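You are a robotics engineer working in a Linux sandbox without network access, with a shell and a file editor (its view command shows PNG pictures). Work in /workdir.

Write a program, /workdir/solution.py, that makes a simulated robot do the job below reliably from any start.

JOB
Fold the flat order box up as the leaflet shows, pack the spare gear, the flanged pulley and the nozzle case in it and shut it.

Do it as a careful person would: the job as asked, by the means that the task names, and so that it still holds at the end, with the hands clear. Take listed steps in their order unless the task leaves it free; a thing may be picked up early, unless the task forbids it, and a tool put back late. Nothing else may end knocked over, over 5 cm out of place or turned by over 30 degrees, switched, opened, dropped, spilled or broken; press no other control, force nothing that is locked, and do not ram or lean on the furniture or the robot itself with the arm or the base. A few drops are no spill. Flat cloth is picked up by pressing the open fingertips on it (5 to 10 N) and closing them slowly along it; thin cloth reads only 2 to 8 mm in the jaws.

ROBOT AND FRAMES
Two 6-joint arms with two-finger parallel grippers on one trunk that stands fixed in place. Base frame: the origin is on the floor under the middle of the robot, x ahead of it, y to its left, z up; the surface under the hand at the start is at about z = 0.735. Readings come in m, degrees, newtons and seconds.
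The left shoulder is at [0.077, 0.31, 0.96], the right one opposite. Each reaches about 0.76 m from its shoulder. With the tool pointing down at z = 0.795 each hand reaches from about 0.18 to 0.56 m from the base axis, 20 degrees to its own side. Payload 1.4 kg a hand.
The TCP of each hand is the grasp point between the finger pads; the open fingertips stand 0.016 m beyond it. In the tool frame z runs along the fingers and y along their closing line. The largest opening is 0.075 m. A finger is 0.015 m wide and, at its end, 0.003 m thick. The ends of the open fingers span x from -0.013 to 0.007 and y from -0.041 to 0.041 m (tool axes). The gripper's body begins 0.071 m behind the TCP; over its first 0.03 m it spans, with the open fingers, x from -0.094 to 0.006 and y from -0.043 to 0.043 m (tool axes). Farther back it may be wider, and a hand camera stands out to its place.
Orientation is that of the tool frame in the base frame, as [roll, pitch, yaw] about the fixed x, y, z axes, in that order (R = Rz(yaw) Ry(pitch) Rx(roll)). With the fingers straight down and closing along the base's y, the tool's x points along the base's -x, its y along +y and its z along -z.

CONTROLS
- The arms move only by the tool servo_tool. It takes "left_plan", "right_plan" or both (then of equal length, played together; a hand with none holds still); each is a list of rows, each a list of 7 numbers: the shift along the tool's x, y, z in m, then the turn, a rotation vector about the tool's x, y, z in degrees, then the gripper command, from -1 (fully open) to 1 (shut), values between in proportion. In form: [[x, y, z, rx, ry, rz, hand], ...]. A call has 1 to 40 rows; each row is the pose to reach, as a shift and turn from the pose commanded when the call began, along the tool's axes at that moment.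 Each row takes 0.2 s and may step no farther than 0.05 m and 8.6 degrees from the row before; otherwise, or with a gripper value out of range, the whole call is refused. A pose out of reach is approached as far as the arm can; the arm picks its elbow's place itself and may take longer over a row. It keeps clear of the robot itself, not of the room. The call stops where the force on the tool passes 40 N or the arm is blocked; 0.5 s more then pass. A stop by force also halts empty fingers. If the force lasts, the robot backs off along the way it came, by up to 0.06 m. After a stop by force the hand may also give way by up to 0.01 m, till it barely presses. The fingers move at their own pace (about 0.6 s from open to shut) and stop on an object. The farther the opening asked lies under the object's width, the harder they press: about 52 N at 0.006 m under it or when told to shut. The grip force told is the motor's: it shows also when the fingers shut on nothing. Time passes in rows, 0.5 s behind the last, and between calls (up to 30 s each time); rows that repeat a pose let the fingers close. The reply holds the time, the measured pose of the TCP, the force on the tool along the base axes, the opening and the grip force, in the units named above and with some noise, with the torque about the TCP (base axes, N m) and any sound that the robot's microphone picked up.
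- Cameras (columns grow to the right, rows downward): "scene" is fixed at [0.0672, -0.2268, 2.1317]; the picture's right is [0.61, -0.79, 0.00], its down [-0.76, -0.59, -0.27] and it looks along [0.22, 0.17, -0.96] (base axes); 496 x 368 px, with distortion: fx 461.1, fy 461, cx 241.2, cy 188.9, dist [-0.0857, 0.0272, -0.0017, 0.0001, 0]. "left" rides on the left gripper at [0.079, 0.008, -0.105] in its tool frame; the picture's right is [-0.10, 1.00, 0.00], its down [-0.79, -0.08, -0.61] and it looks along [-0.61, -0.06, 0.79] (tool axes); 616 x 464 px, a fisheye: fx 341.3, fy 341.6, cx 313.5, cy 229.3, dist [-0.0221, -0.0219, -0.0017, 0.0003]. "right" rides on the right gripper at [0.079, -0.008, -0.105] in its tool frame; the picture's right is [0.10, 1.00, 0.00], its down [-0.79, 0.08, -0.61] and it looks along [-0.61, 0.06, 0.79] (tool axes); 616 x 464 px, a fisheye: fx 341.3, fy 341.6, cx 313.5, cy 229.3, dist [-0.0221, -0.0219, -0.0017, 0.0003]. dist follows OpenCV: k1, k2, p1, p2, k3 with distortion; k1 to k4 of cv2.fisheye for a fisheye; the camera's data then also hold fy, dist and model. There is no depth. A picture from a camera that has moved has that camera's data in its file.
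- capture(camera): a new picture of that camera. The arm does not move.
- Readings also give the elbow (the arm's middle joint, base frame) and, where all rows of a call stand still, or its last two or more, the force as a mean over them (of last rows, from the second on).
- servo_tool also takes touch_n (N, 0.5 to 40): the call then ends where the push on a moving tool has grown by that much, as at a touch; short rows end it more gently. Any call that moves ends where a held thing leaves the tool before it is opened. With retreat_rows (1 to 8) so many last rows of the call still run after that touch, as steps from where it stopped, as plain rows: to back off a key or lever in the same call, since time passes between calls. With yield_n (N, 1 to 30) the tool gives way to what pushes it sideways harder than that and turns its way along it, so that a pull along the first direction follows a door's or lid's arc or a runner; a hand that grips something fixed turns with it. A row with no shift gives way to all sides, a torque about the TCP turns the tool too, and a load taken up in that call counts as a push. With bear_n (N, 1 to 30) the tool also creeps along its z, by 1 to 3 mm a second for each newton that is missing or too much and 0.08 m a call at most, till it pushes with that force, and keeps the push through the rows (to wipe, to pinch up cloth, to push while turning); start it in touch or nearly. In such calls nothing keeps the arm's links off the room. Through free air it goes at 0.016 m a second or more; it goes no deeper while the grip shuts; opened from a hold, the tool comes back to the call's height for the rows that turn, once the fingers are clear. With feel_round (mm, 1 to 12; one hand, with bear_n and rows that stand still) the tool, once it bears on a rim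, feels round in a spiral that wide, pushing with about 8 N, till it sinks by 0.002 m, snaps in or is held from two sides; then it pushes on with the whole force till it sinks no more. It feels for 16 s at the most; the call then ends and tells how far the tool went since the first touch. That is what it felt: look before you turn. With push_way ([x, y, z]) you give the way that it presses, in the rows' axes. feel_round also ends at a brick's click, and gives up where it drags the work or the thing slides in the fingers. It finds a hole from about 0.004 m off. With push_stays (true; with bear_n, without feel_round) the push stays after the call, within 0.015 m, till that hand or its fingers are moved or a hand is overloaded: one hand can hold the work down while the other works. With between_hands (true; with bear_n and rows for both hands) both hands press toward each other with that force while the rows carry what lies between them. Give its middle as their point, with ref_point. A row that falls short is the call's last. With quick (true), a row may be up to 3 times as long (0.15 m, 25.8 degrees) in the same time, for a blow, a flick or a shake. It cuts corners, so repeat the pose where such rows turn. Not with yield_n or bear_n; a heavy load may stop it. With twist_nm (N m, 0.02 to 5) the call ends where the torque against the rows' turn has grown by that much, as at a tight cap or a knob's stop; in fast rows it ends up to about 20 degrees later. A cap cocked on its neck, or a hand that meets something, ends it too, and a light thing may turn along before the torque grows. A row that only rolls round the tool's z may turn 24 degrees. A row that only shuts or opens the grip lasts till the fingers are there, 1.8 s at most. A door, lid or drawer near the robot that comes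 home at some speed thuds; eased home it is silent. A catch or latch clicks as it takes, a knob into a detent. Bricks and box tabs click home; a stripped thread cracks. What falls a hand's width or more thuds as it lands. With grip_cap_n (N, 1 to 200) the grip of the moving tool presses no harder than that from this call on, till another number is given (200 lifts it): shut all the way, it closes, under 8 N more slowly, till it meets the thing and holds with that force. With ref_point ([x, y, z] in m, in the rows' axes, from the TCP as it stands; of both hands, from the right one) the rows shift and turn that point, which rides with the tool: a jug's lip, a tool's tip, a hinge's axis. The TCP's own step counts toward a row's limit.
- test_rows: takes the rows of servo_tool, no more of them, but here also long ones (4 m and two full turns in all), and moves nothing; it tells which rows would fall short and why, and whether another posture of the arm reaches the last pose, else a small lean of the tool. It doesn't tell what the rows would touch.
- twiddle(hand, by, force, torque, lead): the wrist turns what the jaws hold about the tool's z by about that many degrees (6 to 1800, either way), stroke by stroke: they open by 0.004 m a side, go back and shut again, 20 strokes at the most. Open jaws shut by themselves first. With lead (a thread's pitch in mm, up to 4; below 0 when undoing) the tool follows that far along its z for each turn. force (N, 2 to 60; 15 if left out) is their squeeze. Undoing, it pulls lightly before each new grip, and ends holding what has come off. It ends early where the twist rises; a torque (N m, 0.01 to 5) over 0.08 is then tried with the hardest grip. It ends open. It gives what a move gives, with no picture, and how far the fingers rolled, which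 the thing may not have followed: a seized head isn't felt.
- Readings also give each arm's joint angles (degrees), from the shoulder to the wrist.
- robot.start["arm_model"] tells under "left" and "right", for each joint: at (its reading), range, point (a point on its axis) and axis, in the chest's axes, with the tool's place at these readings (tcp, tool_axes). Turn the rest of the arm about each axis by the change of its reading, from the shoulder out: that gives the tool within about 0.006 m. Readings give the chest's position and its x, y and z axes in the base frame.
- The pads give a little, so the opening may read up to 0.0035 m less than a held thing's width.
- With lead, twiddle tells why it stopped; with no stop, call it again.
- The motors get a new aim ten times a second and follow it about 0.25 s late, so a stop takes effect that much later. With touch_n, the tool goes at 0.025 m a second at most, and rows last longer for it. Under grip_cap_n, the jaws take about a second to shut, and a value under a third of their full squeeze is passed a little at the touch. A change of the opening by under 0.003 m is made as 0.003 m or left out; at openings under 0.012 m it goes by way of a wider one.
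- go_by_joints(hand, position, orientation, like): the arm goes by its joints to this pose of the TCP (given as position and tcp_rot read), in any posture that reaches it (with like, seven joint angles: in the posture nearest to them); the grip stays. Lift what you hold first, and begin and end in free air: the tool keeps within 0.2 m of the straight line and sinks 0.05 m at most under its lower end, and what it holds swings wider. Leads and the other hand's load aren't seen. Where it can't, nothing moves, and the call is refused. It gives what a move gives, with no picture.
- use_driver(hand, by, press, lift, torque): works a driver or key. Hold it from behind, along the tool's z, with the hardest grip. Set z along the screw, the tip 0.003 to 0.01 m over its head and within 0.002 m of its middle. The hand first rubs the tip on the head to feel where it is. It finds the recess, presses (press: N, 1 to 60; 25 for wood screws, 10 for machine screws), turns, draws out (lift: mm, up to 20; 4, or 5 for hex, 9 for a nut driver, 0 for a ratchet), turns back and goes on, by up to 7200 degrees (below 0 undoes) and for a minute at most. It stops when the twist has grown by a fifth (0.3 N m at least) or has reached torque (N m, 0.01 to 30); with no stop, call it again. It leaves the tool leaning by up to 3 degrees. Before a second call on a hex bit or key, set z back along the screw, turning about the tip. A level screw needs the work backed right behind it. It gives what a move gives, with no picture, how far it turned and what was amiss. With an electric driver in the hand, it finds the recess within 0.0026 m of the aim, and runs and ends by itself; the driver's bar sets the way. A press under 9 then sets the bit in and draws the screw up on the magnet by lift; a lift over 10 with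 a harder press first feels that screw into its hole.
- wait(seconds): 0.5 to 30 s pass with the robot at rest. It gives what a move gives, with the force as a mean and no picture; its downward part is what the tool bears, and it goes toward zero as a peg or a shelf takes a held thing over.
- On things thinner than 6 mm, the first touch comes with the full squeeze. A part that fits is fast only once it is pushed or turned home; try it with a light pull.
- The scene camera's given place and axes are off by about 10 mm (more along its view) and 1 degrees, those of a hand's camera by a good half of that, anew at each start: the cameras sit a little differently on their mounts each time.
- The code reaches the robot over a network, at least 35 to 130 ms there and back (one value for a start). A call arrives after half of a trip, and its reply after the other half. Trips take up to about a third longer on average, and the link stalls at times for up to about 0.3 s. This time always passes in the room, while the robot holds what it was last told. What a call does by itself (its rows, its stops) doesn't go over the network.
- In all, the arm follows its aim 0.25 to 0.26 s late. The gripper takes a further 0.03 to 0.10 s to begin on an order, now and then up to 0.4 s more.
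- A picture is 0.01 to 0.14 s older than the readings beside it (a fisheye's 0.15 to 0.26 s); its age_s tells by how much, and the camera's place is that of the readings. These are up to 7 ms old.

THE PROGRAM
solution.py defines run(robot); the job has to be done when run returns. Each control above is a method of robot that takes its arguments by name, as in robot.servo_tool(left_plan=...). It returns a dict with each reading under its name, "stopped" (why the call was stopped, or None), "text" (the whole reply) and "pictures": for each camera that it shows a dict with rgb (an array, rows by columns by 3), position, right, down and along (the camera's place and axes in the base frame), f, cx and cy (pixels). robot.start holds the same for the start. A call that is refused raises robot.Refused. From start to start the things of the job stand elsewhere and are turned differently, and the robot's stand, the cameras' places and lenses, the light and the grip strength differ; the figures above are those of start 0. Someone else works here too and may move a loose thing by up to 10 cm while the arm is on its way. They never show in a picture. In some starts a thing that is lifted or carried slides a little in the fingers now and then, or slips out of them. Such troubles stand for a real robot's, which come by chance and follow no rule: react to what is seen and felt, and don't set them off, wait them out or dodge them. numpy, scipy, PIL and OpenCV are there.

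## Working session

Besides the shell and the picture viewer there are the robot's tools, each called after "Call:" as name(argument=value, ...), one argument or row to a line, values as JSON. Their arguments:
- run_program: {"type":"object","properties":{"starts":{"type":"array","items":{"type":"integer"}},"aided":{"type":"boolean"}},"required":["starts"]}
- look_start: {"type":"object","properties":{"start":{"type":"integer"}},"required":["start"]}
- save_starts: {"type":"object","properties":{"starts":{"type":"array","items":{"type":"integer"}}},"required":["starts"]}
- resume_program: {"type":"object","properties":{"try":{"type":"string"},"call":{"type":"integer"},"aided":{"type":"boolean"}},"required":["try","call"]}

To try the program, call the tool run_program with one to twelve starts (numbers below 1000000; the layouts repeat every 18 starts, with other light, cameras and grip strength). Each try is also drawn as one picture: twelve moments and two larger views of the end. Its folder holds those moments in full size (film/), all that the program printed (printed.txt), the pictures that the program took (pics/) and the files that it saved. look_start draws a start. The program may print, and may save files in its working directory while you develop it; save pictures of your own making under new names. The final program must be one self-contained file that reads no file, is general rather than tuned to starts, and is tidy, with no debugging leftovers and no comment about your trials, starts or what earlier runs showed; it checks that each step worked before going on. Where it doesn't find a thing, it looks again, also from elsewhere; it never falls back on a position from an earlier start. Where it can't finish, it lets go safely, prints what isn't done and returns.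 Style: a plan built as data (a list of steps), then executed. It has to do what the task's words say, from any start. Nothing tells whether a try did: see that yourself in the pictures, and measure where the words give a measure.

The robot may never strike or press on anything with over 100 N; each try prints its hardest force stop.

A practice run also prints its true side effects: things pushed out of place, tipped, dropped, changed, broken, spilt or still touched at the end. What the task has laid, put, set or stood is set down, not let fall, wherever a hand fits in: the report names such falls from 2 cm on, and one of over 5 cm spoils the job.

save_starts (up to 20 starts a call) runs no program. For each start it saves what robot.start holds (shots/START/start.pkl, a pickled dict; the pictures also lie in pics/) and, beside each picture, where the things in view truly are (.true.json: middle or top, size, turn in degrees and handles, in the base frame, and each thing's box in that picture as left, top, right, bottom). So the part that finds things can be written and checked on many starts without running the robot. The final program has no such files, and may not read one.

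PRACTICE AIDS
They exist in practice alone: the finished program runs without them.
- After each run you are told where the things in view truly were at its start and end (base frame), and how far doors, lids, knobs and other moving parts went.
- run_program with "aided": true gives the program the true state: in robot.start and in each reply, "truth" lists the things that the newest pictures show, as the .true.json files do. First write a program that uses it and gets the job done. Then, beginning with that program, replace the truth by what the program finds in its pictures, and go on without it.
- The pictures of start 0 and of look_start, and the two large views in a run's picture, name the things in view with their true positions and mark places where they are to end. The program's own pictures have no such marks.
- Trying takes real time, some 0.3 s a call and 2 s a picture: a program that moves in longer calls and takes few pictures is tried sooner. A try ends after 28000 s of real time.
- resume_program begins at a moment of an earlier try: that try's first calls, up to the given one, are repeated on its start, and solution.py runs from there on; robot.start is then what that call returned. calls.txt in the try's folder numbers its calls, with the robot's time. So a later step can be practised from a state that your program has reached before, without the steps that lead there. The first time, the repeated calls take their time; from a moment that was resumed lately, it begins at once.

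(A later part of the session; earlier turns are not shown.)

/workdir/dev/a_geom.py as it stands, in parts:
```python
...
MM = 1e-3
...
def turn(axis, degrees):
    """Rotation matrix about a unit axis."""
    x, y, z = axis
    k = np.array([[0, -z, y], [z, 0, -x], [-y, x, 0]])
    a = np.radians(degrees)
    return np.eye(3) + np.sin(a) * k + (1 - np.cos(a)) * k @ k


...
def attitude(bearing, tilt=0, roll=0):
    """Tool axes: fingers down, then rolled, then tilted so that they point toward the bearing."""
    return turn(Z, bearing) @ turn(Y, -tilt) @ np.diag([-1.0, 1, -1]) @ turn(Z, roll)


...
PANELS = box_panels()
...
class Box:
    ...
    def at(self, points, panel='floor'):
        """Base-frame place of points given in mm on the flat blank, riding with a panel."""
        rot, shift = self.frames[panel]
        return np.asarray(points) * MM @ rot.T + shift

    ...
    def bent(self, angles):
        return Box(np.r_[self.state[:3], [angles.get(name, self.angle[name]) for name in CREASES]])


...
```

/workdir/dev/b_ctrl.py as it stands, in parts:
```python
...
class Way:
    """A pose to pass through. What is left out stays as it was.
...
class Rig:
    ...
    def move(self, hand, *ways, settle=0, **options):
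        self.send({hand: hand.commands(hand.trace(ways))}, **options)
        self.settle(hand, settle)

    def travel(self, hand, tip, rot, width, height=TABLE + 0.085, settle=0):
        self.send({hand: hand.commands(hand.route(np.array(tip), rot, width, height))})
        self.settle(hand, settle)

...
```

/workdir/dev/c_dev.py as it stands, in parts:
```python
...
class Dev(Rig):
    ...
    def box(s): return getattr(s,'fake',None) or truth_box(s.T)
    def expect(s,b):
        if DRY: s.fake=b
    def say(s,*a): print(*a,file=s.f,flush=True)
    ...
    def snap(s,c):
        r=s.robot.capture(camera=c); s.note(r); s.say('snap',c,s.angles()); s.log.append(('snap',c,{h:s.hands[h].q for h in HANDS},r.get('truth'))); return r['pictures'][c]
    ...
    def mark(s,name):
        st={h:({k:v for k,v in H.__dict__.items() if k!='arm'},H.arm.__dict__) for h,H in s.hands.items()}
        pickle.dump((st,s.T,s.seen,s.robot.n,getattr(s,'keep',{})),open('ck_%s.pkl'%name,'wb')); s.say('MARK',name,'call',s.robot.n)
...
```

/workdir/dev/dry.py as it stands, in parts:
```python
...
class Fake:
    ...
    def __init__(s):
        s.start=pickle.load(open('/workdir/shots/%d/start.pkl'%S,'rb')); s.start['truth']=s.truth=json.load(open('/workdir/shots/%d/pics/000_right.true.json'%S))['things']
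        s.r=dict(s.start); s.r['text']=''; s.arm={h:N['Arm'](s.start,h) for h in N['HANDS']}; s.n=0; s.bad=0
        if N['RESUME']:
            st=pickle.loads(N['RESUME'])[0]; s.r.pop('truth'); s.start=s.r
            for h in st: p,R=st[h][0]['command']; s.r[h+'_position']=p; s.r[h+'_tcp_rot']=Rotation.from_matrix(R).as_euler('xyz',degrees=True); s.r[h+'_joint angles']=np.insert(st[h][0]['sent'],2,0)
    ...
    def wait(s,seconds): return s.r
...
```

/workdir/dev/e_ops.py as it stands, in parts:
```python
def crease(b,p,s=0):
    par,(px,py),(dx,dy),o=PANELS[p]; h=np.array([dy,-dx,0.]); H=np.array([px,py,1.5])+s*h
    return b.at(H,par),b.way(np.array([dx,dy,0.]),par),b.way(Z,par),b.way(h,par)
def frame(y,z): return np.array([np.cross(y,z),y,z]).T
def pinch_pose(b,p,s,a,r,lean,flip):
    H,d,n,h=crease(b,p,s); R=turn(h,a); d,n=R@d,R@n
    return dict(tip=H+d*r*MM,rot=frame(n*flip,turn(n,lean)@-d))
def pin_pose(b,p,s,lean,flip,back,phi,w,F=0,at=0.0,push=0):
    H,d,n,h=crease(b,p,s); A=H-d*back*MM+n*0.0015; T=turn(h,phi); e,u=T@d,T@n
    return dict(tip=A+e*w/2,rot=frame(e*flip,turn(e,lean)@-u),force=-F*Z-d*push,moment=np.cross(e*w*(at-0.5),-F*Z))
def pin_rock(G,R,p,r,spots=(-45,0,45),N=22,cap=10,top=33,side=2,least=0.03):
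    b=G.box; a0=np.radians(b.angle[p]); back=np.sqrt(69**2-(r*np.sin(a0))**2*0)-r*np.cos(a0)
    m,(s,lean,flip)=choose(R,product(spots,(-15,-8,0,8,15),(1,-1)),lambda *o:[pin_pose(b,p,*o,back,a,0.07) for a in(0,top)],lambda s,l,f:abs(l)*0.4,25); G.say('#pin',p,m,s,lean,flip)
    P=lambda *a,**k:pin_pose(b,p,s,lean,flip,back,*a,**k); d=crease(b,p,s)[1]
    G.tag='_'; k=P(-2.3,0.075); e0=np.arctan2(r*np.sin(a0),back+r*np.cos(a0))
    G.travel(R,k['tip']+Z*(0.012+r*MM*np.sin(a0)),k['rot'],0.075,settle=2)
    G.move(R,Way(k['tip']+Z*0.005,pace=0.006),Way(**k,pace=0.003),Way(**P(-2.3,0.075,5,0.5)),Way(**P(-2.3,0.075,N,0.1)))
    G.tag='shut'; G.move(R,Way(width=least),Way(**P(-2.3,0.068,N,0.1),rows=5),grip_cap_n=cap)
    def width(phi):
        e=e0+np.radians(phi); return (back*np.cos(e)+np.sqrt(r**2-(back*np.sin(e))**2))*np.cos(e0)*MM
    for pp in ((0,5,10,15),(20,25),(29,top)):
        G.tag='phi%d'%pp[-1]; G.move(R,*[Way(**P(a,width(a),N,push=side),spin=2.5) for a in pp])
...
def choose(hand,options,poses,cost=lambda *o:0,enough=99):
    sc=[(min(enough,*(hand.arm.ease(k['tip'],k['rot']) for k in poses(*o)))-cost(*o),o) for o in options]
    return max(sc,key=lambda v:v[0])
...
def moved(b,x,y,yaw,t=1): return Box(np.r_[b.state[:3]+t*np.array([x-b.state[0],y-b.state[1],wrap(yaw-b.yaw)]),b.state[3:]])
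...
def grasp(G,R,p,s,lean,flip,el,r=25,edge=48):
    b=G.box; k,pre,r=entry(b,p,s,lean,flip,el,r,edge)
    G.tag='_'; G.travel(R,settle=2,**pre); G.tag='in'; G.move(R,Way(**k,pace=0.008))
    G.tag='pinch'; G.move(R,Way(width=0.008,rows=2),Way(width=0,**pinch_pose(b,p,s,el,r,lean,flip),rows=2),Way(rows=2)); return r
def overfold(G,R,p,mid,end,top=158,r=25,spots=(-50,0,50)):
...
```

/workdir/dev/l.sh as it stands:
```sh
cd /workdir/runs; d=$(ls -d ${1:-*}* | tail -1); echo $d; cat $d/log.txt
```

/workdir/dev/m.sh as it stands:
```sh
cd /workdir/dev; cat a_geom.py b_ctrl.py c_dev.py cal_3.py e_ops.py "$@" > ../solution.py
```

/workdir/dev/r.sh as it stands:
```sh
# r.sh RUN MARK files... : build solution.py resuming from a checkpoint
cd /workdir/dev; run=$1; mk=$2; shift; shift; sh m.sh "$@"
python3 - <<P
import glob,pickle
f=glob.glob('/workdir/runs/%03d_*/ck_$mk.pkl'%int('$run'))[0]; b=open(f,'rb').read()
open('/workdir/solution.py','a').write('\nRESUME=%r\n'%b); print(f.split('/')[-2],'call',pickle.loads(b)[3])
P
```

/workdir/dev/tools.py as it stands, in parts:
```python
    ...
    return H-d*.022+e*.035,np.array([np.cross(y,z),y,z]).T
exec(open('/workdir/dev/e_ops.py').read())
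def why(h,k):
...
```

Call:
resume_program(
  try="030_start3",
  call=15,
  aided=true,
)

```text
start 3: the program ran to its end; ended at 123 s after 26 calls; force stops 0; side effects: none; picture: runs/031_start3/film.png
truly, at the start (base frame, m): flat order box middle [0.489, -0.182, 0.736], turned 177.0 degrees; spare gear middle [0.403, 0.12, 0.754], turned -78.0 degrees; flat order box inside top [0.489, -0.184, 0.738], turned 177.0 degrees; flanged pulley middle [0.484, 0.138, 0.754], turned -78.0 degrees; nozzle case middle [0.565, 0.156, 0.754], turned -74.0 degrees; flat order box right side middle [0.373, -0.176, 0.736], turned to 0.0 degrees (shut 90.0, open 0.0); flat order box right front ear middle [0.379, -0.074, 0.736], turned to -0.0 degrees (shut 90.0, open 0.0); flat order box right back ear middle [0.368, -0.276, 0.736], turned to 0.0 degrees (shut 90.0, open 0.0); flat order box front wall middle [0.494, -0.082, 0.736], turned to -0.0 degrees (shut 90.0, open 0.0); flat order box wall top middle [0.496, -0.054, 0.736], turned to -0.0 degrees (shut 90.0, open 0.0); flat order box inner wall middle [0.497, -0.028, 0.736], turned to 0.0 degrees (shut 90.0, open 0.0); flat order box back wall middle [0.483, -0.283, 0.736], turned to -0.0 degrees (shut 90.0, open 0.0); flat order box right lid wing middle [0.373, -0.376, 0.736], turned to 0.0 degrees (shut 90.0, open 0.0); flat order box lid middle [0.478, -0.378, 0.736], turned to 0.0 degrees (shut 90.0, open 0.0); flat order box left side middle [0.604, -0.189, 0.736], turned to 0.0 degrees (shut 90.0, open 0.0); flat order box left front ear middle [0.61, -0.087, 0.736], turned to -0.0 degrees (shut 90.0, open 0.0)
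truly, at the end (base frame, m): flat order box middle [0.425, -0.16, 0.736], turned 131.0 degrees; spare gear middle [0.403, 0.12, 0.754], turned -78.0 degrees; flat order box inside top [0.424, -0.161, 0.738], turned 131.0 degrees; flanged pulley middle [0.484, 0.138, 0.754], turned -78.0 degrees; nozzle case middle [0.565, 0.156, 0.754], turned -74.0 degrees; flat order box left side middle [0.5, -0.247, 0.743], turned to 16.2 degrees (shut 90.0, open 0.0); flat order box left back ear middle [0.423, -0.312, 0.743], turned to 0.2 degrees (shut 90.0, open 0.0); flat order box left front ear middle [0.577, -0.18, 0.743], turned to 0.4 degrees (shut 90.0, open 0.0); flat order box front wall middle [0.502, -0.094, 0.737], turned to 0.4 degrees (shut 90.0, open 0.0); flat order box back wall middle [0.348, -0.225, 0.736], turned to 0.0 degrees (shut 90.0, open 0.0); flat order box wall top middle [0.522, -0.076, 0.737], turned to -0.1 degrees (shut 90.0, open 0.0); flat order box inner wall middle [0.543, -0.059, 0.737], turned to -0.0 degrees (shut 90.0, open 0.0); flat order box left lid wing middle [0.342, -0.369, 0.737], turned to 0.2 degrees (shut 90.0, open 0.0); flat order box right side middle [0.362, -0.086, 0.76], turned to 76.6 degrees (shut 90.0, open 0.0); flat order box lid middle [0.276, -0.287, 0.736], turned to -0.0 degrees (shut 90.0, open 0.0); flat order box right back ear middle [0.284, -0.149, 0.759], turned to -5.1 degrees (shut 90.0, open 0.0)
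truly, parts that move: flat order box right side turns from 90 (shut) to 0 (open) degrees: 0 at the start, 0 to 144.4 on the way, 76.6 at the end; flat order box right front ear turns from 90 (shut) to 0 (open) degrees: -0 at the start, -12.3 to -0 on the way, -4.9 at the end; flat order box right back ear turns from 90 (shut) to 0 (open) degrees: 0 at the start, -12.5 to 0.1 on the way, -5.1 at the end; flat order box front wall turns from 90 (shut) to 0 (open) degrees: -0 at the start, -0 to 0.7 on the way, 0.4 at the end; flat order box wall top turns from 90 (shut) to 0 (open) degrees: -0 at the start, -0.1 to -0 on the way, -0.1 at the end; flat order box inner wall turns from 90 (shut) to 0 (open) degrees: 0 at the start, 0 to 0 on the way, -0 at the end; flat order box back wall turns from 90 (shut) to 0 (open) degrees: -0 at the start, -0.3 to 0.3 on the way, 0 at the end; flat order box right lid wing turns from 90 (shut) to 0 (open) degrees: 0 at the start, 0 to 0 on the way, 0 at the end
```

```bash
cd /workdir; sh dev/l.sh
```

```text
031_start3
#over 14.1 50 15 -1 54.1
in r 116,-49,14 e -2,-1,1 F -4.2,-1.1,-5.5 w29 rs=32 @503,-184,736 176 t0
pinch r 107,-51,24 e 2,3,-2 F -1.0,0.1,-2.5 w3 rs=53 @506,-183,737 176 t0
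carry r 92,-51,28 e 2,3,-2 F 0.7,0.5,-0.8 w3 rs=88 @434,-171,737 121 t0
over140 r 73,-51,20 e 3,2,-2 F -0.0,0.3,-1.0 w3 rs=138 rfe=-2 rbe=-2 @433,-172,737 120 t0
over156 r 71,-51,18 e 1,5,-6 F -0.5,1.0,-1.5 w6 rs=144 rfe=-12 rbe=-12 ls=1 @435,-172,737 120 t0
rot [-0.5  1.5 -0. ]
back r 100,-46,25 e -1,1,1 F 0.2,0.5,1.7 w30 rs=78 rfe=-5 rbe=-5 ls=1 @435,-172,737 129 t0
back r 100,-44,83 e -1,-2,3 F 0.3,1.1,4.8 w30 rs=78 rfe=-5 rbe=-5 ls=1
wait rs=78 rfe=-5 rbe=-5 ls=1
MARK b call 26
#pin left side 25.0 0 0 -1
shut r -104,1,3 e 1,-1,-1 F 0.2,-0.4,-20.0 w71 rs=77 rbe=-5 ls=1 @436,-173,736 129 t0
phi15 r -100,0,12 e -5,1,0 F 1.5,0.1,-19.0 w52 rs=77 rbe=-5 ls=6 @435,-171,736 129 t0
phi25 r -89,0,13 e -11,1,4 F 0.3,0.4,-20.0 w30 rs=77 rfe=-5 rbe=-5 ls=6 @436,-172,736 129 t0
phi33 r -88,0,15 e -9,1,6 F 0.6,0.0,-18.5 w30 rs=77 rfe=-5 rbe=-5 ls=6
rel r -102,1,67 e -1,0,-1 F -0.2,0.2,-0.7 w75 rs=77 rfe=-5 rbe=-5 ls=6 @436,-171,737 129 t0
#pin left side 25.0 0 0 -1
shut r -106,-4,3 e 2,3,-2 F 0.1,-0.2,-21.4 w67 rs=77 rbe=-5 ls=6 @436,-172,736 129 t0
phi15 r -107,-5,13 e 3,5,-2 F 2.2,-0.1,-19.6 w59 rs=77 rfe=-5 ls=29 @435,-170,736 129 t0
phi25 r -108,-3,18 e 4,5,-1 F 2.6,-0.2,-19.5 w54 rs=77 rfe=-5 ls=36 @433,-168,736 130 t0
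phi33 r -112,-4,21 e 6,5,0 F 3.8,0.2,-18.4 w44 rs=77 rfe=-5 ls=36 @429,-164,736 130 t0
rel r -117,2,68 e 0,1,-3 F -0.2,0.2,-1.7 w75 rs=77 rbe=-5 ls=16 @425,-160,736 131 t0
MARK c call 41
```

```bash
cd /workdir; python3 - <<'P'
s=open('dev/e_ops.py').read()
a=s.index('def pin_rock'); b=s.index('def choose')
s=s[:a]+'''def pin_rock(G,R,p,r,spots=(-45,0,45),N=22,cap=10,top=33,side=4,spin=4,lead=0.005):
    b=G.box; a0=np.radians(b.angle[p]); back=69-r*np.cos(a0)
    m,(s,lean,flip)=choose(R,product(spots,(-15,-8,0,8,15),(1,-1)),lambda *o:[pin_pose(b,p,*o,back,a,0.07) for a in(0,top)],lambda s,l,f:abs(l)*0.4,25); G.say('#pin',p,m,s,lean,flip)
    P=lambda *a,**k:pin_pose(b,p,s,lean,flip,back,*a,**k); d=crease(b,p,s)[1]
    G.tag='_'; k=P(-2.3,0.075); e0=np.arctan2(r*np.sin(a0),back+r*np.cos(a0))
    G.travel(R,k['tip']+Z*(0.012+r*MM*np.sin(a0)),k['rot'],0.075,settle=2)
    G.move(R,Way(k['tip']+Z*0.005,pace=0.006),Way(**k,pace=0.003),Way(**P(-2.3,0.075,5,0.5)),Way(**P(-2.3,0.075,N,0.4)))
    G.tag='shut'; G.move(R,Way(width=0.05),Way(**P(-2.3,0.068,N,0.4),rows=3),grip_cap_n=cap); w0=R.gap; G.say('grip',G.reply['right_grasp_force'])
    def width(phi):
        e=e0+np.radians(phi); return (back*np.cos(e)+np.sqrt(r**2-(back*np.sin(e))**2))*np.cos(e0)*MM
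    G.tag='rock'; G.move(R,*[Way(**P(a,width(a),N,push=side),width=w0+width(a)-width(0)-lead,spin=9) for a in np.linspace(0,top,int(top/spin)+1)]); G.say('grip',G.reply['right_grasp_force'])
    G.tag='rel'; G.move(R,Way(width=0.075,force=[0,0,0]),Way(R.tip+Z*0.045+d*0.005,P(10,0.07)['rot']),grip_cap_n=200)
    G.expect(b.bent({p:22 if a0<0.1 else 32}))
'''+s[b:]
open('dev/e_ops.py','w').write(s)
P
cat > dev/p9.py <<'E'
def prog(G,L,R):
    pin_rock(G,R,'left side',48); G.mark('c0'); pin_rock(G,R,'left side',48); G.mark('c')
    if G.box.angle['left side']<15: return
    overfold(G,R,'left side',(430,-160,140),(420,-140,180),top=146); G.mark('d'); G.snap('scene')
E
sh dev/r.sh 31 b p9.py; python3 dev/dry.py
```

```text
031_start3 call 26
dry run: calls 24
#pin left side 25.0 0 0 -1
#pin left side 25.0 0 0 -1
#over 12.6 0 -30 1 54.0
```

Call:
resume_program(
  try="031_start3",
  call=26,
  aided=true,
)

```text
start 3: the program ran to its end; ended at 144 s after 24 calls; force stops 0; side effects: none; picture: runs/032_start3/film.png
truly, at the start (base frame, m): flat order box middle [0.489, -0.182, 0.736], turned 177.0 degrees; spare gear middle [0.403, 0.12, 0.754], turned -78.0 degrees; flat order box inside top [0.489, -0.184, 0.738], turned 177.0 degrees; flanged pulley middle [0.484, 0.138, 0.754], turned -78.0 degrees; nozzle case middle [0.565, 0.156, 0.754], turned -74.0 degrees; flat order box right side middle [0.373, -0.176, 0.736], turned to 0.0 degrees (shut 90.0, open 0.0); flat order box right front ear middle [0.379, -0.074, 0.736], turned to -0.0 degrees (shut 90.0, open 0.0); flat order box right back ear middle [0.368, -0.276, 0.736], turned to 0.0 degrees (shut 90.0, open 0.0); flat order box front wall middle [0.494, -0.082, 0.736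], turned to -0.0 degrees (shut 90.0, open 0.0); flat order box wall top middle [0.496, -0.054, 0.736], turned to -0.0 degrees (shut 90.0, open 0.0); flat order box inner wall middle [0.497, -0.028, 0.736], turned to 0.0 degrees (shut 90.0, open 0.0); flat order box back wall middle [0.483, -0.283, 0.736], turned to -0.0 degrees (shut 90.0, open 0.0); flat order box right lid wing middle [0.373, -0.376, 0.736], turned to 0.0 degrees (shut 90.0, open 0.0); flat order box lid middle [0.478, -0.378, 0.736], turned to 0.0 degrees (shut 90.0, open 0.0); flat order box left side middle [0.604, -0.189, 0.736], turned to 0.0 degrees (shut 90.0, open 0.0); flat order box left front ear middle [0.61, -0.087, 0.736], turned to -0.0 degrees (shut 90.0, open 0.0)
truly, at the end (base frame, m): flat order box middle [0.42, -0.142, 0.737], turned 179.0 degrees; spare gear middle [0.403, 0.12, 0.754], turned -78.0 degrees; flat order box inside top [0.42, -0.144, 0.738], turned 179.0 degrees; flanged pulley middle [0.484, 0.138, 0.754], turned -78.0 degrees; nozzle case middle [0.565, 0.156, 0.754], turned -74.0 degrees; flat order box left side middle [0.517, -0.143, 0.76], turned to 76.4 degrees (shut 90.0, open 0.0); flat order box left front ear middle [0.519, -0.041, 0.76], turned to -2.3 degrees (shut 90.0, open 0.0); flat order box front wall middle [0.421, -0.041, 0.737], turned to 0.7 degrees (shut 90.0, open 0.0); flat order box wall top middle [0.421, -0.014, 0.737], turned to -0.0 degrees (shut 90.0, open 0.0); flat order box left back ear middle [0.517, -0.244, 0.76], turned to -2.5 degrees (shut 90.0, open 0.0); flat order box inner wall middle [0.422, 0.013, 0.737], turned to -0.0 degrees (shut 90.0, open 0.0); flat order box back wall middle [0.419, -0.243, 0.737], turned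 to -0.2 degrees (shut 90.0, open 0.0); flat order box right side middle [0.323, -0.141, 0.76], turned to 77.3 degrees (shut 90.0, open 0.0); flat order box right front ear middle [0.321, -0.039, 0.759], turned to -6.6 degrees (shut 90.0, open 0.0); flat order box right back ear middle [0.319, -0.241, 0.759], turned to -6.8 degrees (shut 90.0, open 0.0); order board middle [0.479, 0.137, 0.74], turned -78.0 degrees
truly, parts that move: flat order box right side turns from 90 (shut) to 0 (open) degrees: 0 at the start, 0 to 145.8 on the way, 77.3 at the end; flat order box right front ear turns from 90 (shut) to 0 (open) degrees: -0 at the start, -17.2 to -0 on the way, -6.6 at the end; flat order box right back ear turns from 90 (shut) to 0 (open) degrees: 0 at the start, -17.3 to 0.1 on the way, -6.8 at the end; flat order box front wall turns from 90 (shut) to 0 (open) degrees: -0 at the start, -0 to 0.7 on the way, 0.7 at the end; flat order box wall top turns from 90 (shut) to 0 (open) degrees: -0 at the start, -0 to -0 on the way, -0 at the end; flat order box inner wall turns from 90 (shut) to 0 (open) degrees: 0 at the start, 0 to 0 on the way, -0 at the end; flat order box back wall turns from 90 (shut) to 0 (open) degrees: -0 at the start, -0.4 to 0.1 on the way, -0.2 at the end; flat order box right lid wing turns from 90 (shut) to 0 (open) degrees: 0 at the start, 0 to 0 on the way, 0 at the end
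```

```bash
cd /workdir; sh dev/l.sh; head -30 runs/031_start3/calls.txt | cut -c1-60 | tail -22
```

```text
032_start3
#pin left side 25.0 0 0 -1
shut r -106,-5,3 e 3,3,-2 F 0.4,-0.4,-22.8 w65 rs=78 rfe=-7 ls=2 @434,-174,736 129 t0
grip 11.9
rock r -101,-5,24 e 4,3,-3 F 4.7,-0.4,-21.2 w58 rs=78 rfe=-7 rbe=-7 ls=49 @434,-173,736 129 t0
grip 7.9
rel r -102,-2,68 e 0,1,-3 F -0.1,0.3,-0.5 w75 rs=78 rfe=-7 rbe=-7 ls=20
MARK c0 call 32
#pin left side 25.0 0 0 -1
shut r -102,-3,3 e 2,3,-2 F 0.4,-0.3,-21.4 w68 rs=78 rbe=-7 ls=21 @435,-175,736 129 t0
grip 10.9
rock r -92,-4,22 e 1,3,-3 F 4.4,-0.4,-20.8 w54 rs=78 rfe=-7 rbe=-7 ls=76
grip 0.1
rel r -96,1,66 e 0,0,-2 F -0.1,0.2,-0.4 w75 rs=78 rfe=-7 rbe=-7 ls=36 @434,-174,737 130 t0
MARK c call 38
#over 12.6 -50 -30 1 57.6
in r -113,-51,18 e -1,1,-1 F 0.3,-0.4,-0.3 w29 rs=78 rfe=-7 ls=36
pinch r -107,-53,26 e -2,2,-3 F 0.3,-1.0,-2.7 w2 rs=78 rfe=-7 ls=56 @431,-171,737 130 t0
carry r -90,-51,32 e 5,3,-6 F -0.3,-1.5,-5.2 w2 rs=77 rfe=-7 rbe=-7 ls=90 @437,-161,737 139 t0
over140 r -67,-51,22 e 2,3,-5 F 1.8,1.4,0.1 w2 rs=77 rfe=-7 rbe=-7 ls=139 lfe=-3 lbe=-3 @437,-161,736 139 t0
over146 r -66,-51,21 e 2,4,-6 F 0.7,0.9,-2.0 w3 rs=77 rfe=-7 rbe=-7 ls=144 lfe=-13 lbe=-13 @437,-160,736 139 t0
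rot [-1.6  1.1  0.2]
back r -91,-54,28 e -2,0,-1 F -0.1,-0.3,0.1 w30 rs=77 rfe=-7 rbe=-7 ls=76 lfe=-2 lbe=-2 @420,-142,737 179 t0
back r -91,-53,81 e -2,0,5 F 0.2,0.3,1.9 w30 rs=77 rfe=-7 rbe=-7 ls=76 lfe=-2 lbe=-2
wait rs=77 rfe=-7 rbe=-7 ls=76 lfe=-2 lbe=-2
MARK d call 49
snap scene rs=77 rfe=-7 rbe=-7 ls=76 lfe=-2 lbe=-2
9 27.0 s servo_tool
10 30.6 s servo_tool
11 37.8 s servo_tool
12 39.7 s servo_tool
13 41.5 s servo_tool
14 42.8 s servo_tool
15 45.9 s servo_tool
16 54.5 s servo_tool
17 56.7 s servo_tool
18 57.6 s servo_tool
19 59.2 s servo_tool
20 61.1 s servo_tool
21 66.1 s servo_tool
22 68.7 s servo_tool
23 70.3 s servo_tool
24 76.7 s servo_tool
25 78.1 s servo_tool
26 80.6 s wait
27 83.8 s servo_tool
28 84.5 s servo_tool
29 87.3 s servo_tool
30 93.8 s servo_tool
```

```bash
cd /workdir; cat >> dev/e_ops.py <<'E'
def ear_pose(b,p,a,side,lean,flip,r=28,N=0,cop=60):
    par=PANELS[p][0]; b=b.bent({par:side}); H,d,n,h=crease(b,p,0); up=np.sign(h[2])
    k=pinch_pose(b,p,2.5*up,a,r,0,flip); y=k['rot'][:,1]; k['rot']=frame(y,turn(y*flip,lean)@(-h*up))
    px,py=PANELS[p][1]; c=b.at([np.sign(px)*91.5,py-np.sign(py)*cop,0])
    return dict(k,force=-N*Z,moment=np.cross(c-k['tip'],-N*Z))
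def fold_ear(G,R,p,top=150,N=5):
    b=G.box; a0=b.angle[p]; s0=b.angle[PANELS[p][0]]
    m,(side,l,f)=choose(R,product((s0,88),(-15,0,15),(1,-1)),lambda s,l,f:[ear_pose(b,p,a,s,l,f) for a in(a0,50,100,top)],lambda s,l,f:abs(l)*0.2+(s-s0)*0.3,15); G.say('#ear',p,m,side,l,f)
    k=ear_pose(b,p,a0,s0,l,f); k2=ear_pose(b,p,a0,side,l,f); G.tag='_'
    G.travel(R,k['tip']+Z*0.035,k2['rot'],0.03,settle=1); G.move(R,Way(k['tip'],pace=0.01),Way(width=0,rows=3),Way(**k2,rows=2))
    G.tag='ear'; G.move(R,Way(**ear_pose(b,p,a0,side,l,f,N=N)),*[Way(**ear_pose(b,p,a,side,l,f,N=N),spin=8) for a in np.linspace(a0,top,12)])
    G.tag='_'; G.move(R,*[Way(**ear_pose(b,p,a,side,l,f,N=N/2),spin=8) for a in np.linspace(top,top*0.56-6,6)],Way(force=[0,0,0],width=0.02,rows=3),Way(R.tip*0+ear_pose(b,p,top*0.56-6,side,l,f)['tip']+Z*0.05))
    G.wait(0.5); G.expect(b.bent({p:80}))
def carry(G,R,p,end,spots=(-40,0,40)):
    b=G.box; e=moved(b,*end); a=b.angle[p]
    m,(s,l,f,el)=choose(R,product(spots,(-30,-15,0,15,30),(1,-1),(a,a+12)),lambda s,l,f,el:[pinch_pose(c,p,s,el,28,l,f) for c in(b,e)],lambda s,l,f,el:abs(l)*0.1+(el-a)*0.2+abs(s)*0.02,20)
    G.say('#carry',m,s,l,f,el); r=grasp(G,R,p,s,l,f,el,28); G.tag='carry'
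    G.move(R,*[Way(**pinch_pose(moved(b,*end,t),p,s,el,r,l,f),force=[0,0,-1],spin=4) for t in np.linspace(0,1,6)],Way(force=[0,0,0]),Way(width=0.025,rows=3))
    G.tag='_'; G.move(R,Way(R.tip+Z*0.05)); G.expect(e)
E
cat > dev/p9.py <<'E'
def prog(G,L,R):
    G.wait(0.5); carry(G,R,'right side',(405,-155,195)); G.mark('e0')
    for p in('right front ear','left front ear','left back ear','right back ear'): fold_ear(G,R,p)
    G.mark('e'); G.travel(R,[0.42,-0.3,0.93],attitude(30,0,0),0.075); G.snap('right')
E
sh dev/r.sh 32 d p9.py; sed -i "s/s.r=dict(s.start); s.r\['text'\]=''/s.r=dict(s.start); s.r['text']='time'/" dev/dry.py; python3 dev/dry.py
```

```text
032_start3 call 49
dry run: calls 28
#carry 20.0 0 0 -1 77.3
#ear right front ear 15.0 77.3 0 -1
#ear left front ear 9.268174755084223 88 0 -1
#ear left back ear 11.520000000000001 88 0 1
#ear right back ear 15.0 77.3 0 1
```

```bash
cd /workdir; ls; ls dev; wc -l dev/*.py; cat dev/a_geom.py
```

```text
dev
m0.png
m1.png
m2.png
pics
runs
shots
solution.py
start0
a_geom.py
an1.py
avg.npy
avg.py
b_ctrl.py
c_dev.py
cal3.py
cal_12.pkl
cal_3.pkl
cal_3.py
cal_7.pkl
cam.py
crop.py
dry.py
e_ops.py
env.py
fit0.py
fr.py
kfit.py
kin.py
l.sh
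lib0.py
m.sh
mk.sh
mont.py
p1.py
p10.py
p2.py
p3.py
p4.py
p5.py
p6.py
p7.py
p8.py
p9.py
plot.py
r.sh
tips.py
tools.py
  303 dev/a_geom.py
   16 dev/an1.py
   31 dev/avg.py
  172 dev/b_ctrl.py
   75 dev/c_dev.py
   37 dev/cal3.py
    1 dev/cal_3.py
   22 dev/cam.py
   14 dev/crop.py
   30 dev/dry.py
   79 dev/e_ops.py
    4 dev/env.py
   82 dev/fit0.py
   15 dev/fr.py
   47 dev/kfit.py
   33 dev/kin.py
   73 dev/lib0.py
   16 dev/mont.py
   18 dev/p1.py
   23 dev/p10.py
   36 dev/p2.py
   32 dev/p3.py
   22 dev/p4.py
   22 dev/p5.py
   23 dev/p6.py
   25 dev/p7.py
   17 dev/p8.py
    4 dev/p9.py
   18 dev/plot.py
   22 dev/tips.py
   96 dev/tools.py
 1408 total
import cv2
import numpy as np
from scipy.ndimage import gaussian_filter1d
from scipy.spatial.transform import Rotation

TABLE = 0.735
HANDS = ('left', 'right')
X, Y, Z = np.eye(3)
MM = 1e-3


# ---------------------------------------------------------------- geometry

def unit(v):
    return v / np.linalg.norm(v, axis=-1, keepdims=True)


def turn(axis, degrees):
    """Rotation matrix about a unit axis."""
    x, y, z = axis
    k = np.array([[0, -z, y], [z, 0, -x], [-y, x, 0]])
    a = np.radians(degrees)
    return np.eye(3) + np.sin(a) * k + (1 - np.cos(a)) * k @ k


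def from_vector(w):
    size = np.linalg.norm(w)
    return turn(w / size, size) if size > 1e-12 else np.eye(3)


def to_vector(rot):
    w = np.array([rot[2, 1] - rot[1, 2], rot[0, 2] - rot[2, 0], rot[1, 0] - rot[0, 1]]) / 2
    sine, cosine = np.linalg.norm(w), (np.trace(rot) - 1) / 2
    if cosine < -0.99:
        return Rotation.from_matrix(rot).as_rotvec(degrees=True)
    return w * np.degrees(np.arctan2(sine, cosine)) / max(sine, 1e-12)


def heading(v):
    return np.degrees(np.arctan2(v[1], v[0]))


def wrap(degrees):
    return (degrees + 180) % 360 - 180


def attitude(bearing, tilt=0, roll=0):
    """Tool axes: fingers down, then rolled, then tilted so that they point toward the bearing."""
    return turn(Z, bearing) @ turn(Y, -tilt) @ np.diag([-1.0, 1, -1]) @ turn(Z, roll)


# ---------------------------------------------------------------- the arms

JOINTS = [0, 1, 3, 4, 5, 6]
TIP = np.array([0, 0, 0.016])
WRIST, WRIST_LINK = np.array([-0.044, 0, -0.182]), 0.074
BULK = np.array([[79, 0, -125, 26], [-44, 0, -182, 36], [-84, 35, -100, 12], [-84, -35, -100, 12],
                 [0, 35, -100, 12], [0, -35, -100, 12]]) * MM
TRUNK_FRONT, TRUNK_TOP = 0.17, 0.9
OPEN = 0.075
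STIFFNESS = np.radians([80, 80, 80, 10, 10, 10])
FRICTION = np.array([0.15, 0.55, 0.3, 0.33, 0.3, 0.25])

# What the readings leave out, per arm: mean and spread of each group of errors.
ERRORS = {
    'zero': ([0] * 6, [0.8, 1, 1.2, 2.5, 2.5, 2.5]),
    'play': ([0] * 6, [0.08, 0.1, 0.12, 0.25, 0.25, 0.3]),
    'sag': ([0, 0.1, 0.04, 0.4, 0.3, 0], [1e-4, 0.04, 0.08, 0.4, 0.6, 1e-4]),
    'base shift': ([0] * 3, [7, 5, 3]),
    'base turn': ([0.2, -1, 0], [0.4, 0.6, 0.3]),
    'lens shift': ([0] * 3, [4, 4, 4]),
    'lens turn': ([0] * 3, [0.6, 0.6, 0.6]),
}
ERROR_MEAN, ERROR_SPREAD = (np.concatenate(part) for part in zip(*ERRORS.values()))
ZERO, PLAY, SAG, BASE_SHIFT, BASE_TURN, LENS_SHIFT, LENS_TURN = (
    slice(end - len(mean), end) for (mean, _), end in
    zip(ERRORS.values(), np.cumsum([len(mean) for mean, _ in ERRORS.values()])))


def read_pose(reply, hand):
    rot = Rotation.from_euler('xyz', reply[hand + '_tcp_rot'], degrees=True).as_matrix()
    return np.array(reply[hand + '_position']), rot


def lens_pose(picture):
    axes = np.array([picture['right'], picture['down'], picture['along']]).T
    return np.array(picture['position']), Rotation.from_matrix(axes).as_matrix()


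class Arm:
    """Kinematics of one arm, as read and as corrected by the estimated errors."""

    def __init__(self, start, hand):
        model = start['arm_model'][hand]
        origin, axes = np.array(start['chest position']), np.array(start['chest axes']).T
        self.home = np.array(model['at'])[JOINTS]
        self.low, self.high = np.array(model['range'])[JOINTS].T
        self.points = np.array(model['point'])[JOINTS] @ axes.T + origin
        self.axes = unit(np.array(model['axis'])[JOINTS] @ axes.T)
        self.tcp = axes @ model['tcp'] + origin
        self.rot = Rotation.from_matrix(axes @ np.array(model['tool_axes']).T).as_matrix()
        place, rot = lens_pose(start['pictures'][hand])
        self.mount = self.rot.T @ (place - self.tcp), self.rot.T @ rot
        self.errors = ERROR_MEAN.copy()
        self.offsets = np.r_[(self.home - self.plane_angles(self.tcp + self.rot @ TIP, self.rot, np.zeros(6)))[:5], 0]

    def chain(self, q):
        """TCP, tool axes, and a point on each joint's axis with its direction."""
        rot, shift, points, axes = np.eye(3), np.zeros(3), [], []
        for point, axis, angle in zip(self.points, self.axes, q - self.home):
            points.append(rot @ point + shift)
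            axes.append(rot @ axis)
            rot = rot @ turn(axis, angle)
            shift = points[-1] - rot @ point
        return rot @ self.tcp + shift, rot @ self.rot, np.array(points), np.array(axes)

    def torque(self, q, force=None):
        """Torque on the joints from the arm's weight, or from a force and a moment at the fingertips."""
        tcp, rot, points, axes = self.chain(q)
        if force is not None:
            return np.hstack([np.cross(axes, tcp + rot @ TIP - points), axes]) @ force
        centres = np.array([points[0], points[1:3].mean(0), points[2:4].mean(0), points[4], points[5],
                            tcp + rot @ [-0.035, 0, -0.1]])
        weights = -9.81 * np.array([0, 1.47, 0.98, 0.47, 0.4, 0.6])
        levers = np.array([weights[j:] @ (centres[j:] - points[j]) for j in range(6)])
        return (axes * np.cross(levers, Z)).sum(1)

    def load(self, q, force):
        """Torque on the joints from the arm's weight while the fingertips exert a force."""
        return self.torque(q) - self.torque(q, force)

    def true_pose(self, q, errors=None, load=None):
        """Where the point between the fingertips really is, and the tool's axes."""
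        e = self.errors if errors is None else errors
        load = self.torque(q) if load is None else load
        tcp, rot = self.chain(q + e[ZERO] + e[PLAY] + e[SAG] * load)[:2]
        lean, foot = from_vector(e[BASE_TURN]), self.points[0]
        return lean @ (tcp + rot @ TIP - foot) + foot + e[BASE_SHIFT] * MM, lean @ rot

    def true_mount(self, errors=None):
        """The camera's place and axes in the tool frame, from the point between the fingertips."""
        e = self.errors if errors is None else errors
        return self.mount[0] - TIP + e[LENS_SHIFT] * MM, self.mount[1] @ from_vector(e[LENS_TURN])

    def solve(self, place, rot, q):
        """Joint angles for a TCP pose as read, and how far they miss it."""
        for _ in range(40):
            tcp, now, points, axes = self.chain(q)
            miss = np.r_[place - tcp, 0.2 * np.radians(to_vector(rot @ now.T))]
            if np.linalg.norm(miss) < 1e-5:
                break
            jac = np.hstack([np.cross(axes, tcp - points), 0.2 * axes])
            step = np.degrees(np.linalg.solve(jac @ jac.T + 1e-5 * np.eye(6), jac @ miss))
            q = np.clip(q + step * min(1, 20 / np.abs(step).max()), self.low - 8, self.high + 8)
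        return q, np.linalg.norm(miss)

    def posture(self, tip, rot):
        """Joint angles, in closed form and with the elbow up, for a fingertip pose; None if it is out of reach."""
        return self.plane_angles(tip, rot, self.offsets)

    def plane_angles(self, tip, rot, offsets):
        foot, shoulder, elbow, wrist = self.points[:4]
        centre = tip + rot @ WRIST
        bearing = heading(centre - foot)
        ahead, aside, up = turn(Z, -bearing) @ rot[:, 2]
        pitch = np.arctan2(ahead, -up)
        out = np.hypot(*(centre - foot)[:2]) - np.hypot(*(shoulder - foot)[:2]) - WRIST_LINK * np.sin(pitch)
        high = centre[2] - shoulder[2] + WRIST_LINK * np.cos(pitch)
        upper, fore, span = np.linalg.norm(elbow - shoulder), np.linalg.norm(wrist - elbow), np.hypot(out, high)
        if not 0.08 < span < upper + fore - 0.003:
            return None
        rise = np.arctan2(high, out) + np.arccos((upper ** 2 + span ** 2 - fore ** 2) / (2 * upper * span))
        bend = np.arccos((span ** 2 - upper ** 2 - fore ** 2) / (2 * upper * fore))
        side = np.sign(self.axes[0, 2])
        q = np.r_[side * bearing, np.degrees([-rise, bend, rise - bend - pitch, -side * np.arcsin(aside)]), 0] + offsets
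        rest = self.chain(q)[1].T @ rot
        q[5] += heading(rest[:, 0]) * np.sign(self.axes[5] @ self.rot[:, 2])
        return q

    def ease(self, tip, rot):
        """What a pose leaves to the nearest joint limit in degrees, or to the trunk or the table in mm."""
        q = self.posture(tip, rot)
        if q is None:
            return -99
        centres = np.vstack([tip + BULK[:, :3] @ rot.T, self.chain(q)[2][3]])
        ahead, _, above = centres.T - np.r_[BULK[:, 3], 0.04]
        room = min(np.maximum(ahead - TRUNK_FRONT, above - TRUNK_TOP).min(), 3 * (above.min() - TABLE) + 0.015)
        return min((q - self.low).min(), (self.high - q).min(), q[2] - 25, room / MM)

    def solve_true(self, tip, rot, q, force=np.zeros(6)):
        """Joint readings at which the fingertips really have this pose, and how far they miss it."""
        e = self.errors
        lean, foot = from_vector(e[BASE_TURN]), self.points[0]
        rot = lean.T @ rot
        place = lean.T @ (tip - foot - e[BASE_SHIFT] * MM) + foot - rot @ TIP
        real, miss = self.solve(place, rot, q + e[ZERO])
        return real - e[ZERO] - e[PLAY] - e[SAG] * self.load(real, force), miss


# ---------------------------------------------------------------- the box

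CARD = 3.0


def mirrored(half):
    return half + [(-x, y) for x, y in reversed(half)]


def box_panels():
    """name: (parent, a point on the crease, the way the flat panel extends from it, outline), in mm.

    The box's frame lies under the middle of its floor, x toward its right side and y toward its lid.
    """
    panels = {
        'floor': (None, (0, 0), (0, 1), mirrored([(91.5, -76.5), (91.5, 76.5)])),
        'front': ('floor', (0, -76.5), (0, -1), mirrored([(93, -124.5), (93, -76.5)])),
        'top': ('front', (0, -124.5), (0, -1), mirrored([(89.5, -131.5), (89.5, -124.5)])),
        'inner': ('top', (0, -131.5), (0, -1), mirrored([(33, -177.7), (34, -181.5), (68, -181.5), (69, -177.7),
                                                         (86.5, -177.7), (89.5, -131.5)])),
        'back': ('floor', (0, 76.5), (0, 1), mirrored([(91.4, 76.5), (91.4, 124.5)])),
        'lid': ('back', (0, 124.5), (0, 1), mirrored([(87, 124.5), (87, 266.3)])),
        'flap': ('lid', (0, 266.3), (0, 1), mirrored([(81, 266.3), (70, 305.5)])),
    }
    for side, s in (('right', 1), ('left', -1)):
        for name, (parent, (px, py), (dx, dy), outline) in {
            'side': ('floor', (91.5, 0), (1, 0), [(91.5, -73), (139.4, -73), (139.4, 73.4), (91.5, 73.4)]),
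            'front ear': (side + ' side', (117, -73), (0, -1),
                          [(95.3, -132.4), (128, -132.4), (138.2, -113), (138.2, -73), (95.3, -73)]),
            'back ear': (side + ' side', (116, 73.4), (0, 1),
                         [(94.1, 73.4), (137.3, 73.4), (137.3, 110), (126.5, 129.5), (94.1, 129.5)]),
            'wing': ('lid', (87, 195), (1, 0), [(87, 132), (97, 135), (107, 144), (117, 159), (125.6, 175),
                                                (125.6, 244), (87, 258.5)]),
        }.items():
            panels[side + ' ' + name] = (parent, (s * px, py), (s * dx, dy), [(s * x, y) for x, y in outline][::s])
    return panels


PANELS = box_panels()
CREASES = list(PANELS)[1:]


class Box:
    """The box's place on the table and the angles of its creases."""

    def __init__(self, state):
        self.state = np.array(state, float)
        self.origin = np.array([state[0] * MM, state[1] * MM, TABLE])
        self.yaw = state[2]
        self.rot = turn(Z, self.yaw)
        self.angle = dict(zip(CREASES, state[3:]))
        self.frames = {'floor': (self.rot, self.origin)}
        for name in CREASES:
            parent, (px, py), (dx, dy), _ = PANELS[name]
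            rot, shift = self.frames[parent]
            pivot = np.array([px, py, CARD / 2]) * MM
            folded = rot @ turn((dy, -dx, 0), self.angle[name])
            self.frames[name] = folded, shift + (rot - folded) @ pivot

    def at(self, points, panel='floor'):
        """Base-frame place of points given in mm on the flat blank, riding with a panel."""
        rot, shift = self.frames[panel]
        return np.asarray(points) * MM @ rot.T + shift

    def way(self, direction, panel='floor'):
        return self.frames[panel][0] @ direction

    def local(self, points, panel='floor'):
        rot, shift = self.frames[panel]
        return (points - shift) @ rot / MM

    def bent(self, angles):
        return Box(np.r_[self.state[:3], [angles.get(name, self.angle[name]) for name in CREASES]])


# ---------------------------------------------------------------- cameras

def project(picture, points):
    """Pixels of points given in the camera's own axes."""
    k = picture['dist']
    if picture['model'] == 'fisheye':
        radius = np.hypot(points[..., 0], points[..., 1]) + 1e-12
        angle = np.minimum(np.arctan2(radius, points[..., 2]), 1.4)
        a2 = angle * angle
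        scale = angle * (1 + a2 * (k[0] + a2 * (k[1] + a2 * (k[2] + a2 * k[3])))) / radius
        x, y = points[..., 0] * scale, points[..., 1] * scale
    else:
        a, b = points[..., 0] / points[..., 2], points[..., 1] / points[..., 2]
        r2 = a * a + b * b
        gain = 1 + r2 * (k[0] + r2 * (k[1] + r2 * k[4]))
        x = a * gain + 2 * k[2] * a * b + k[3] * (r2 + 2 * a * a)
        y = b * gain + k[2] * (r2 + 2 * b * b) + 2 * k[3] * a * b
    return np.stack([picture['f'] * x + picture['cx'], picture['fy'] * y + picture['cy']], -1)


def sight_lines(picture, pixels):
    """Directions, in a hand camera's own axes, of its pixels."""
    k = picture['dist']
    x, y = (pixels[..., 0] - picture['cx']) / picture['f'], (pixels[..., 1] - picture['cy']) / picture['fy']
    angle = bent = np.hypot(x, y) + 1e-12
    for _ in range(8):
        a2 = angle * angle
        angle = bent / (1 + a2 * (k[0] + a2 * (k[1] + a2 * (k[2] + a2 * k[3]))))
    return np.stack([x / bent * np.sin(angle), y / bent * np.sin(angle), np.cos(angle)], -1)
```

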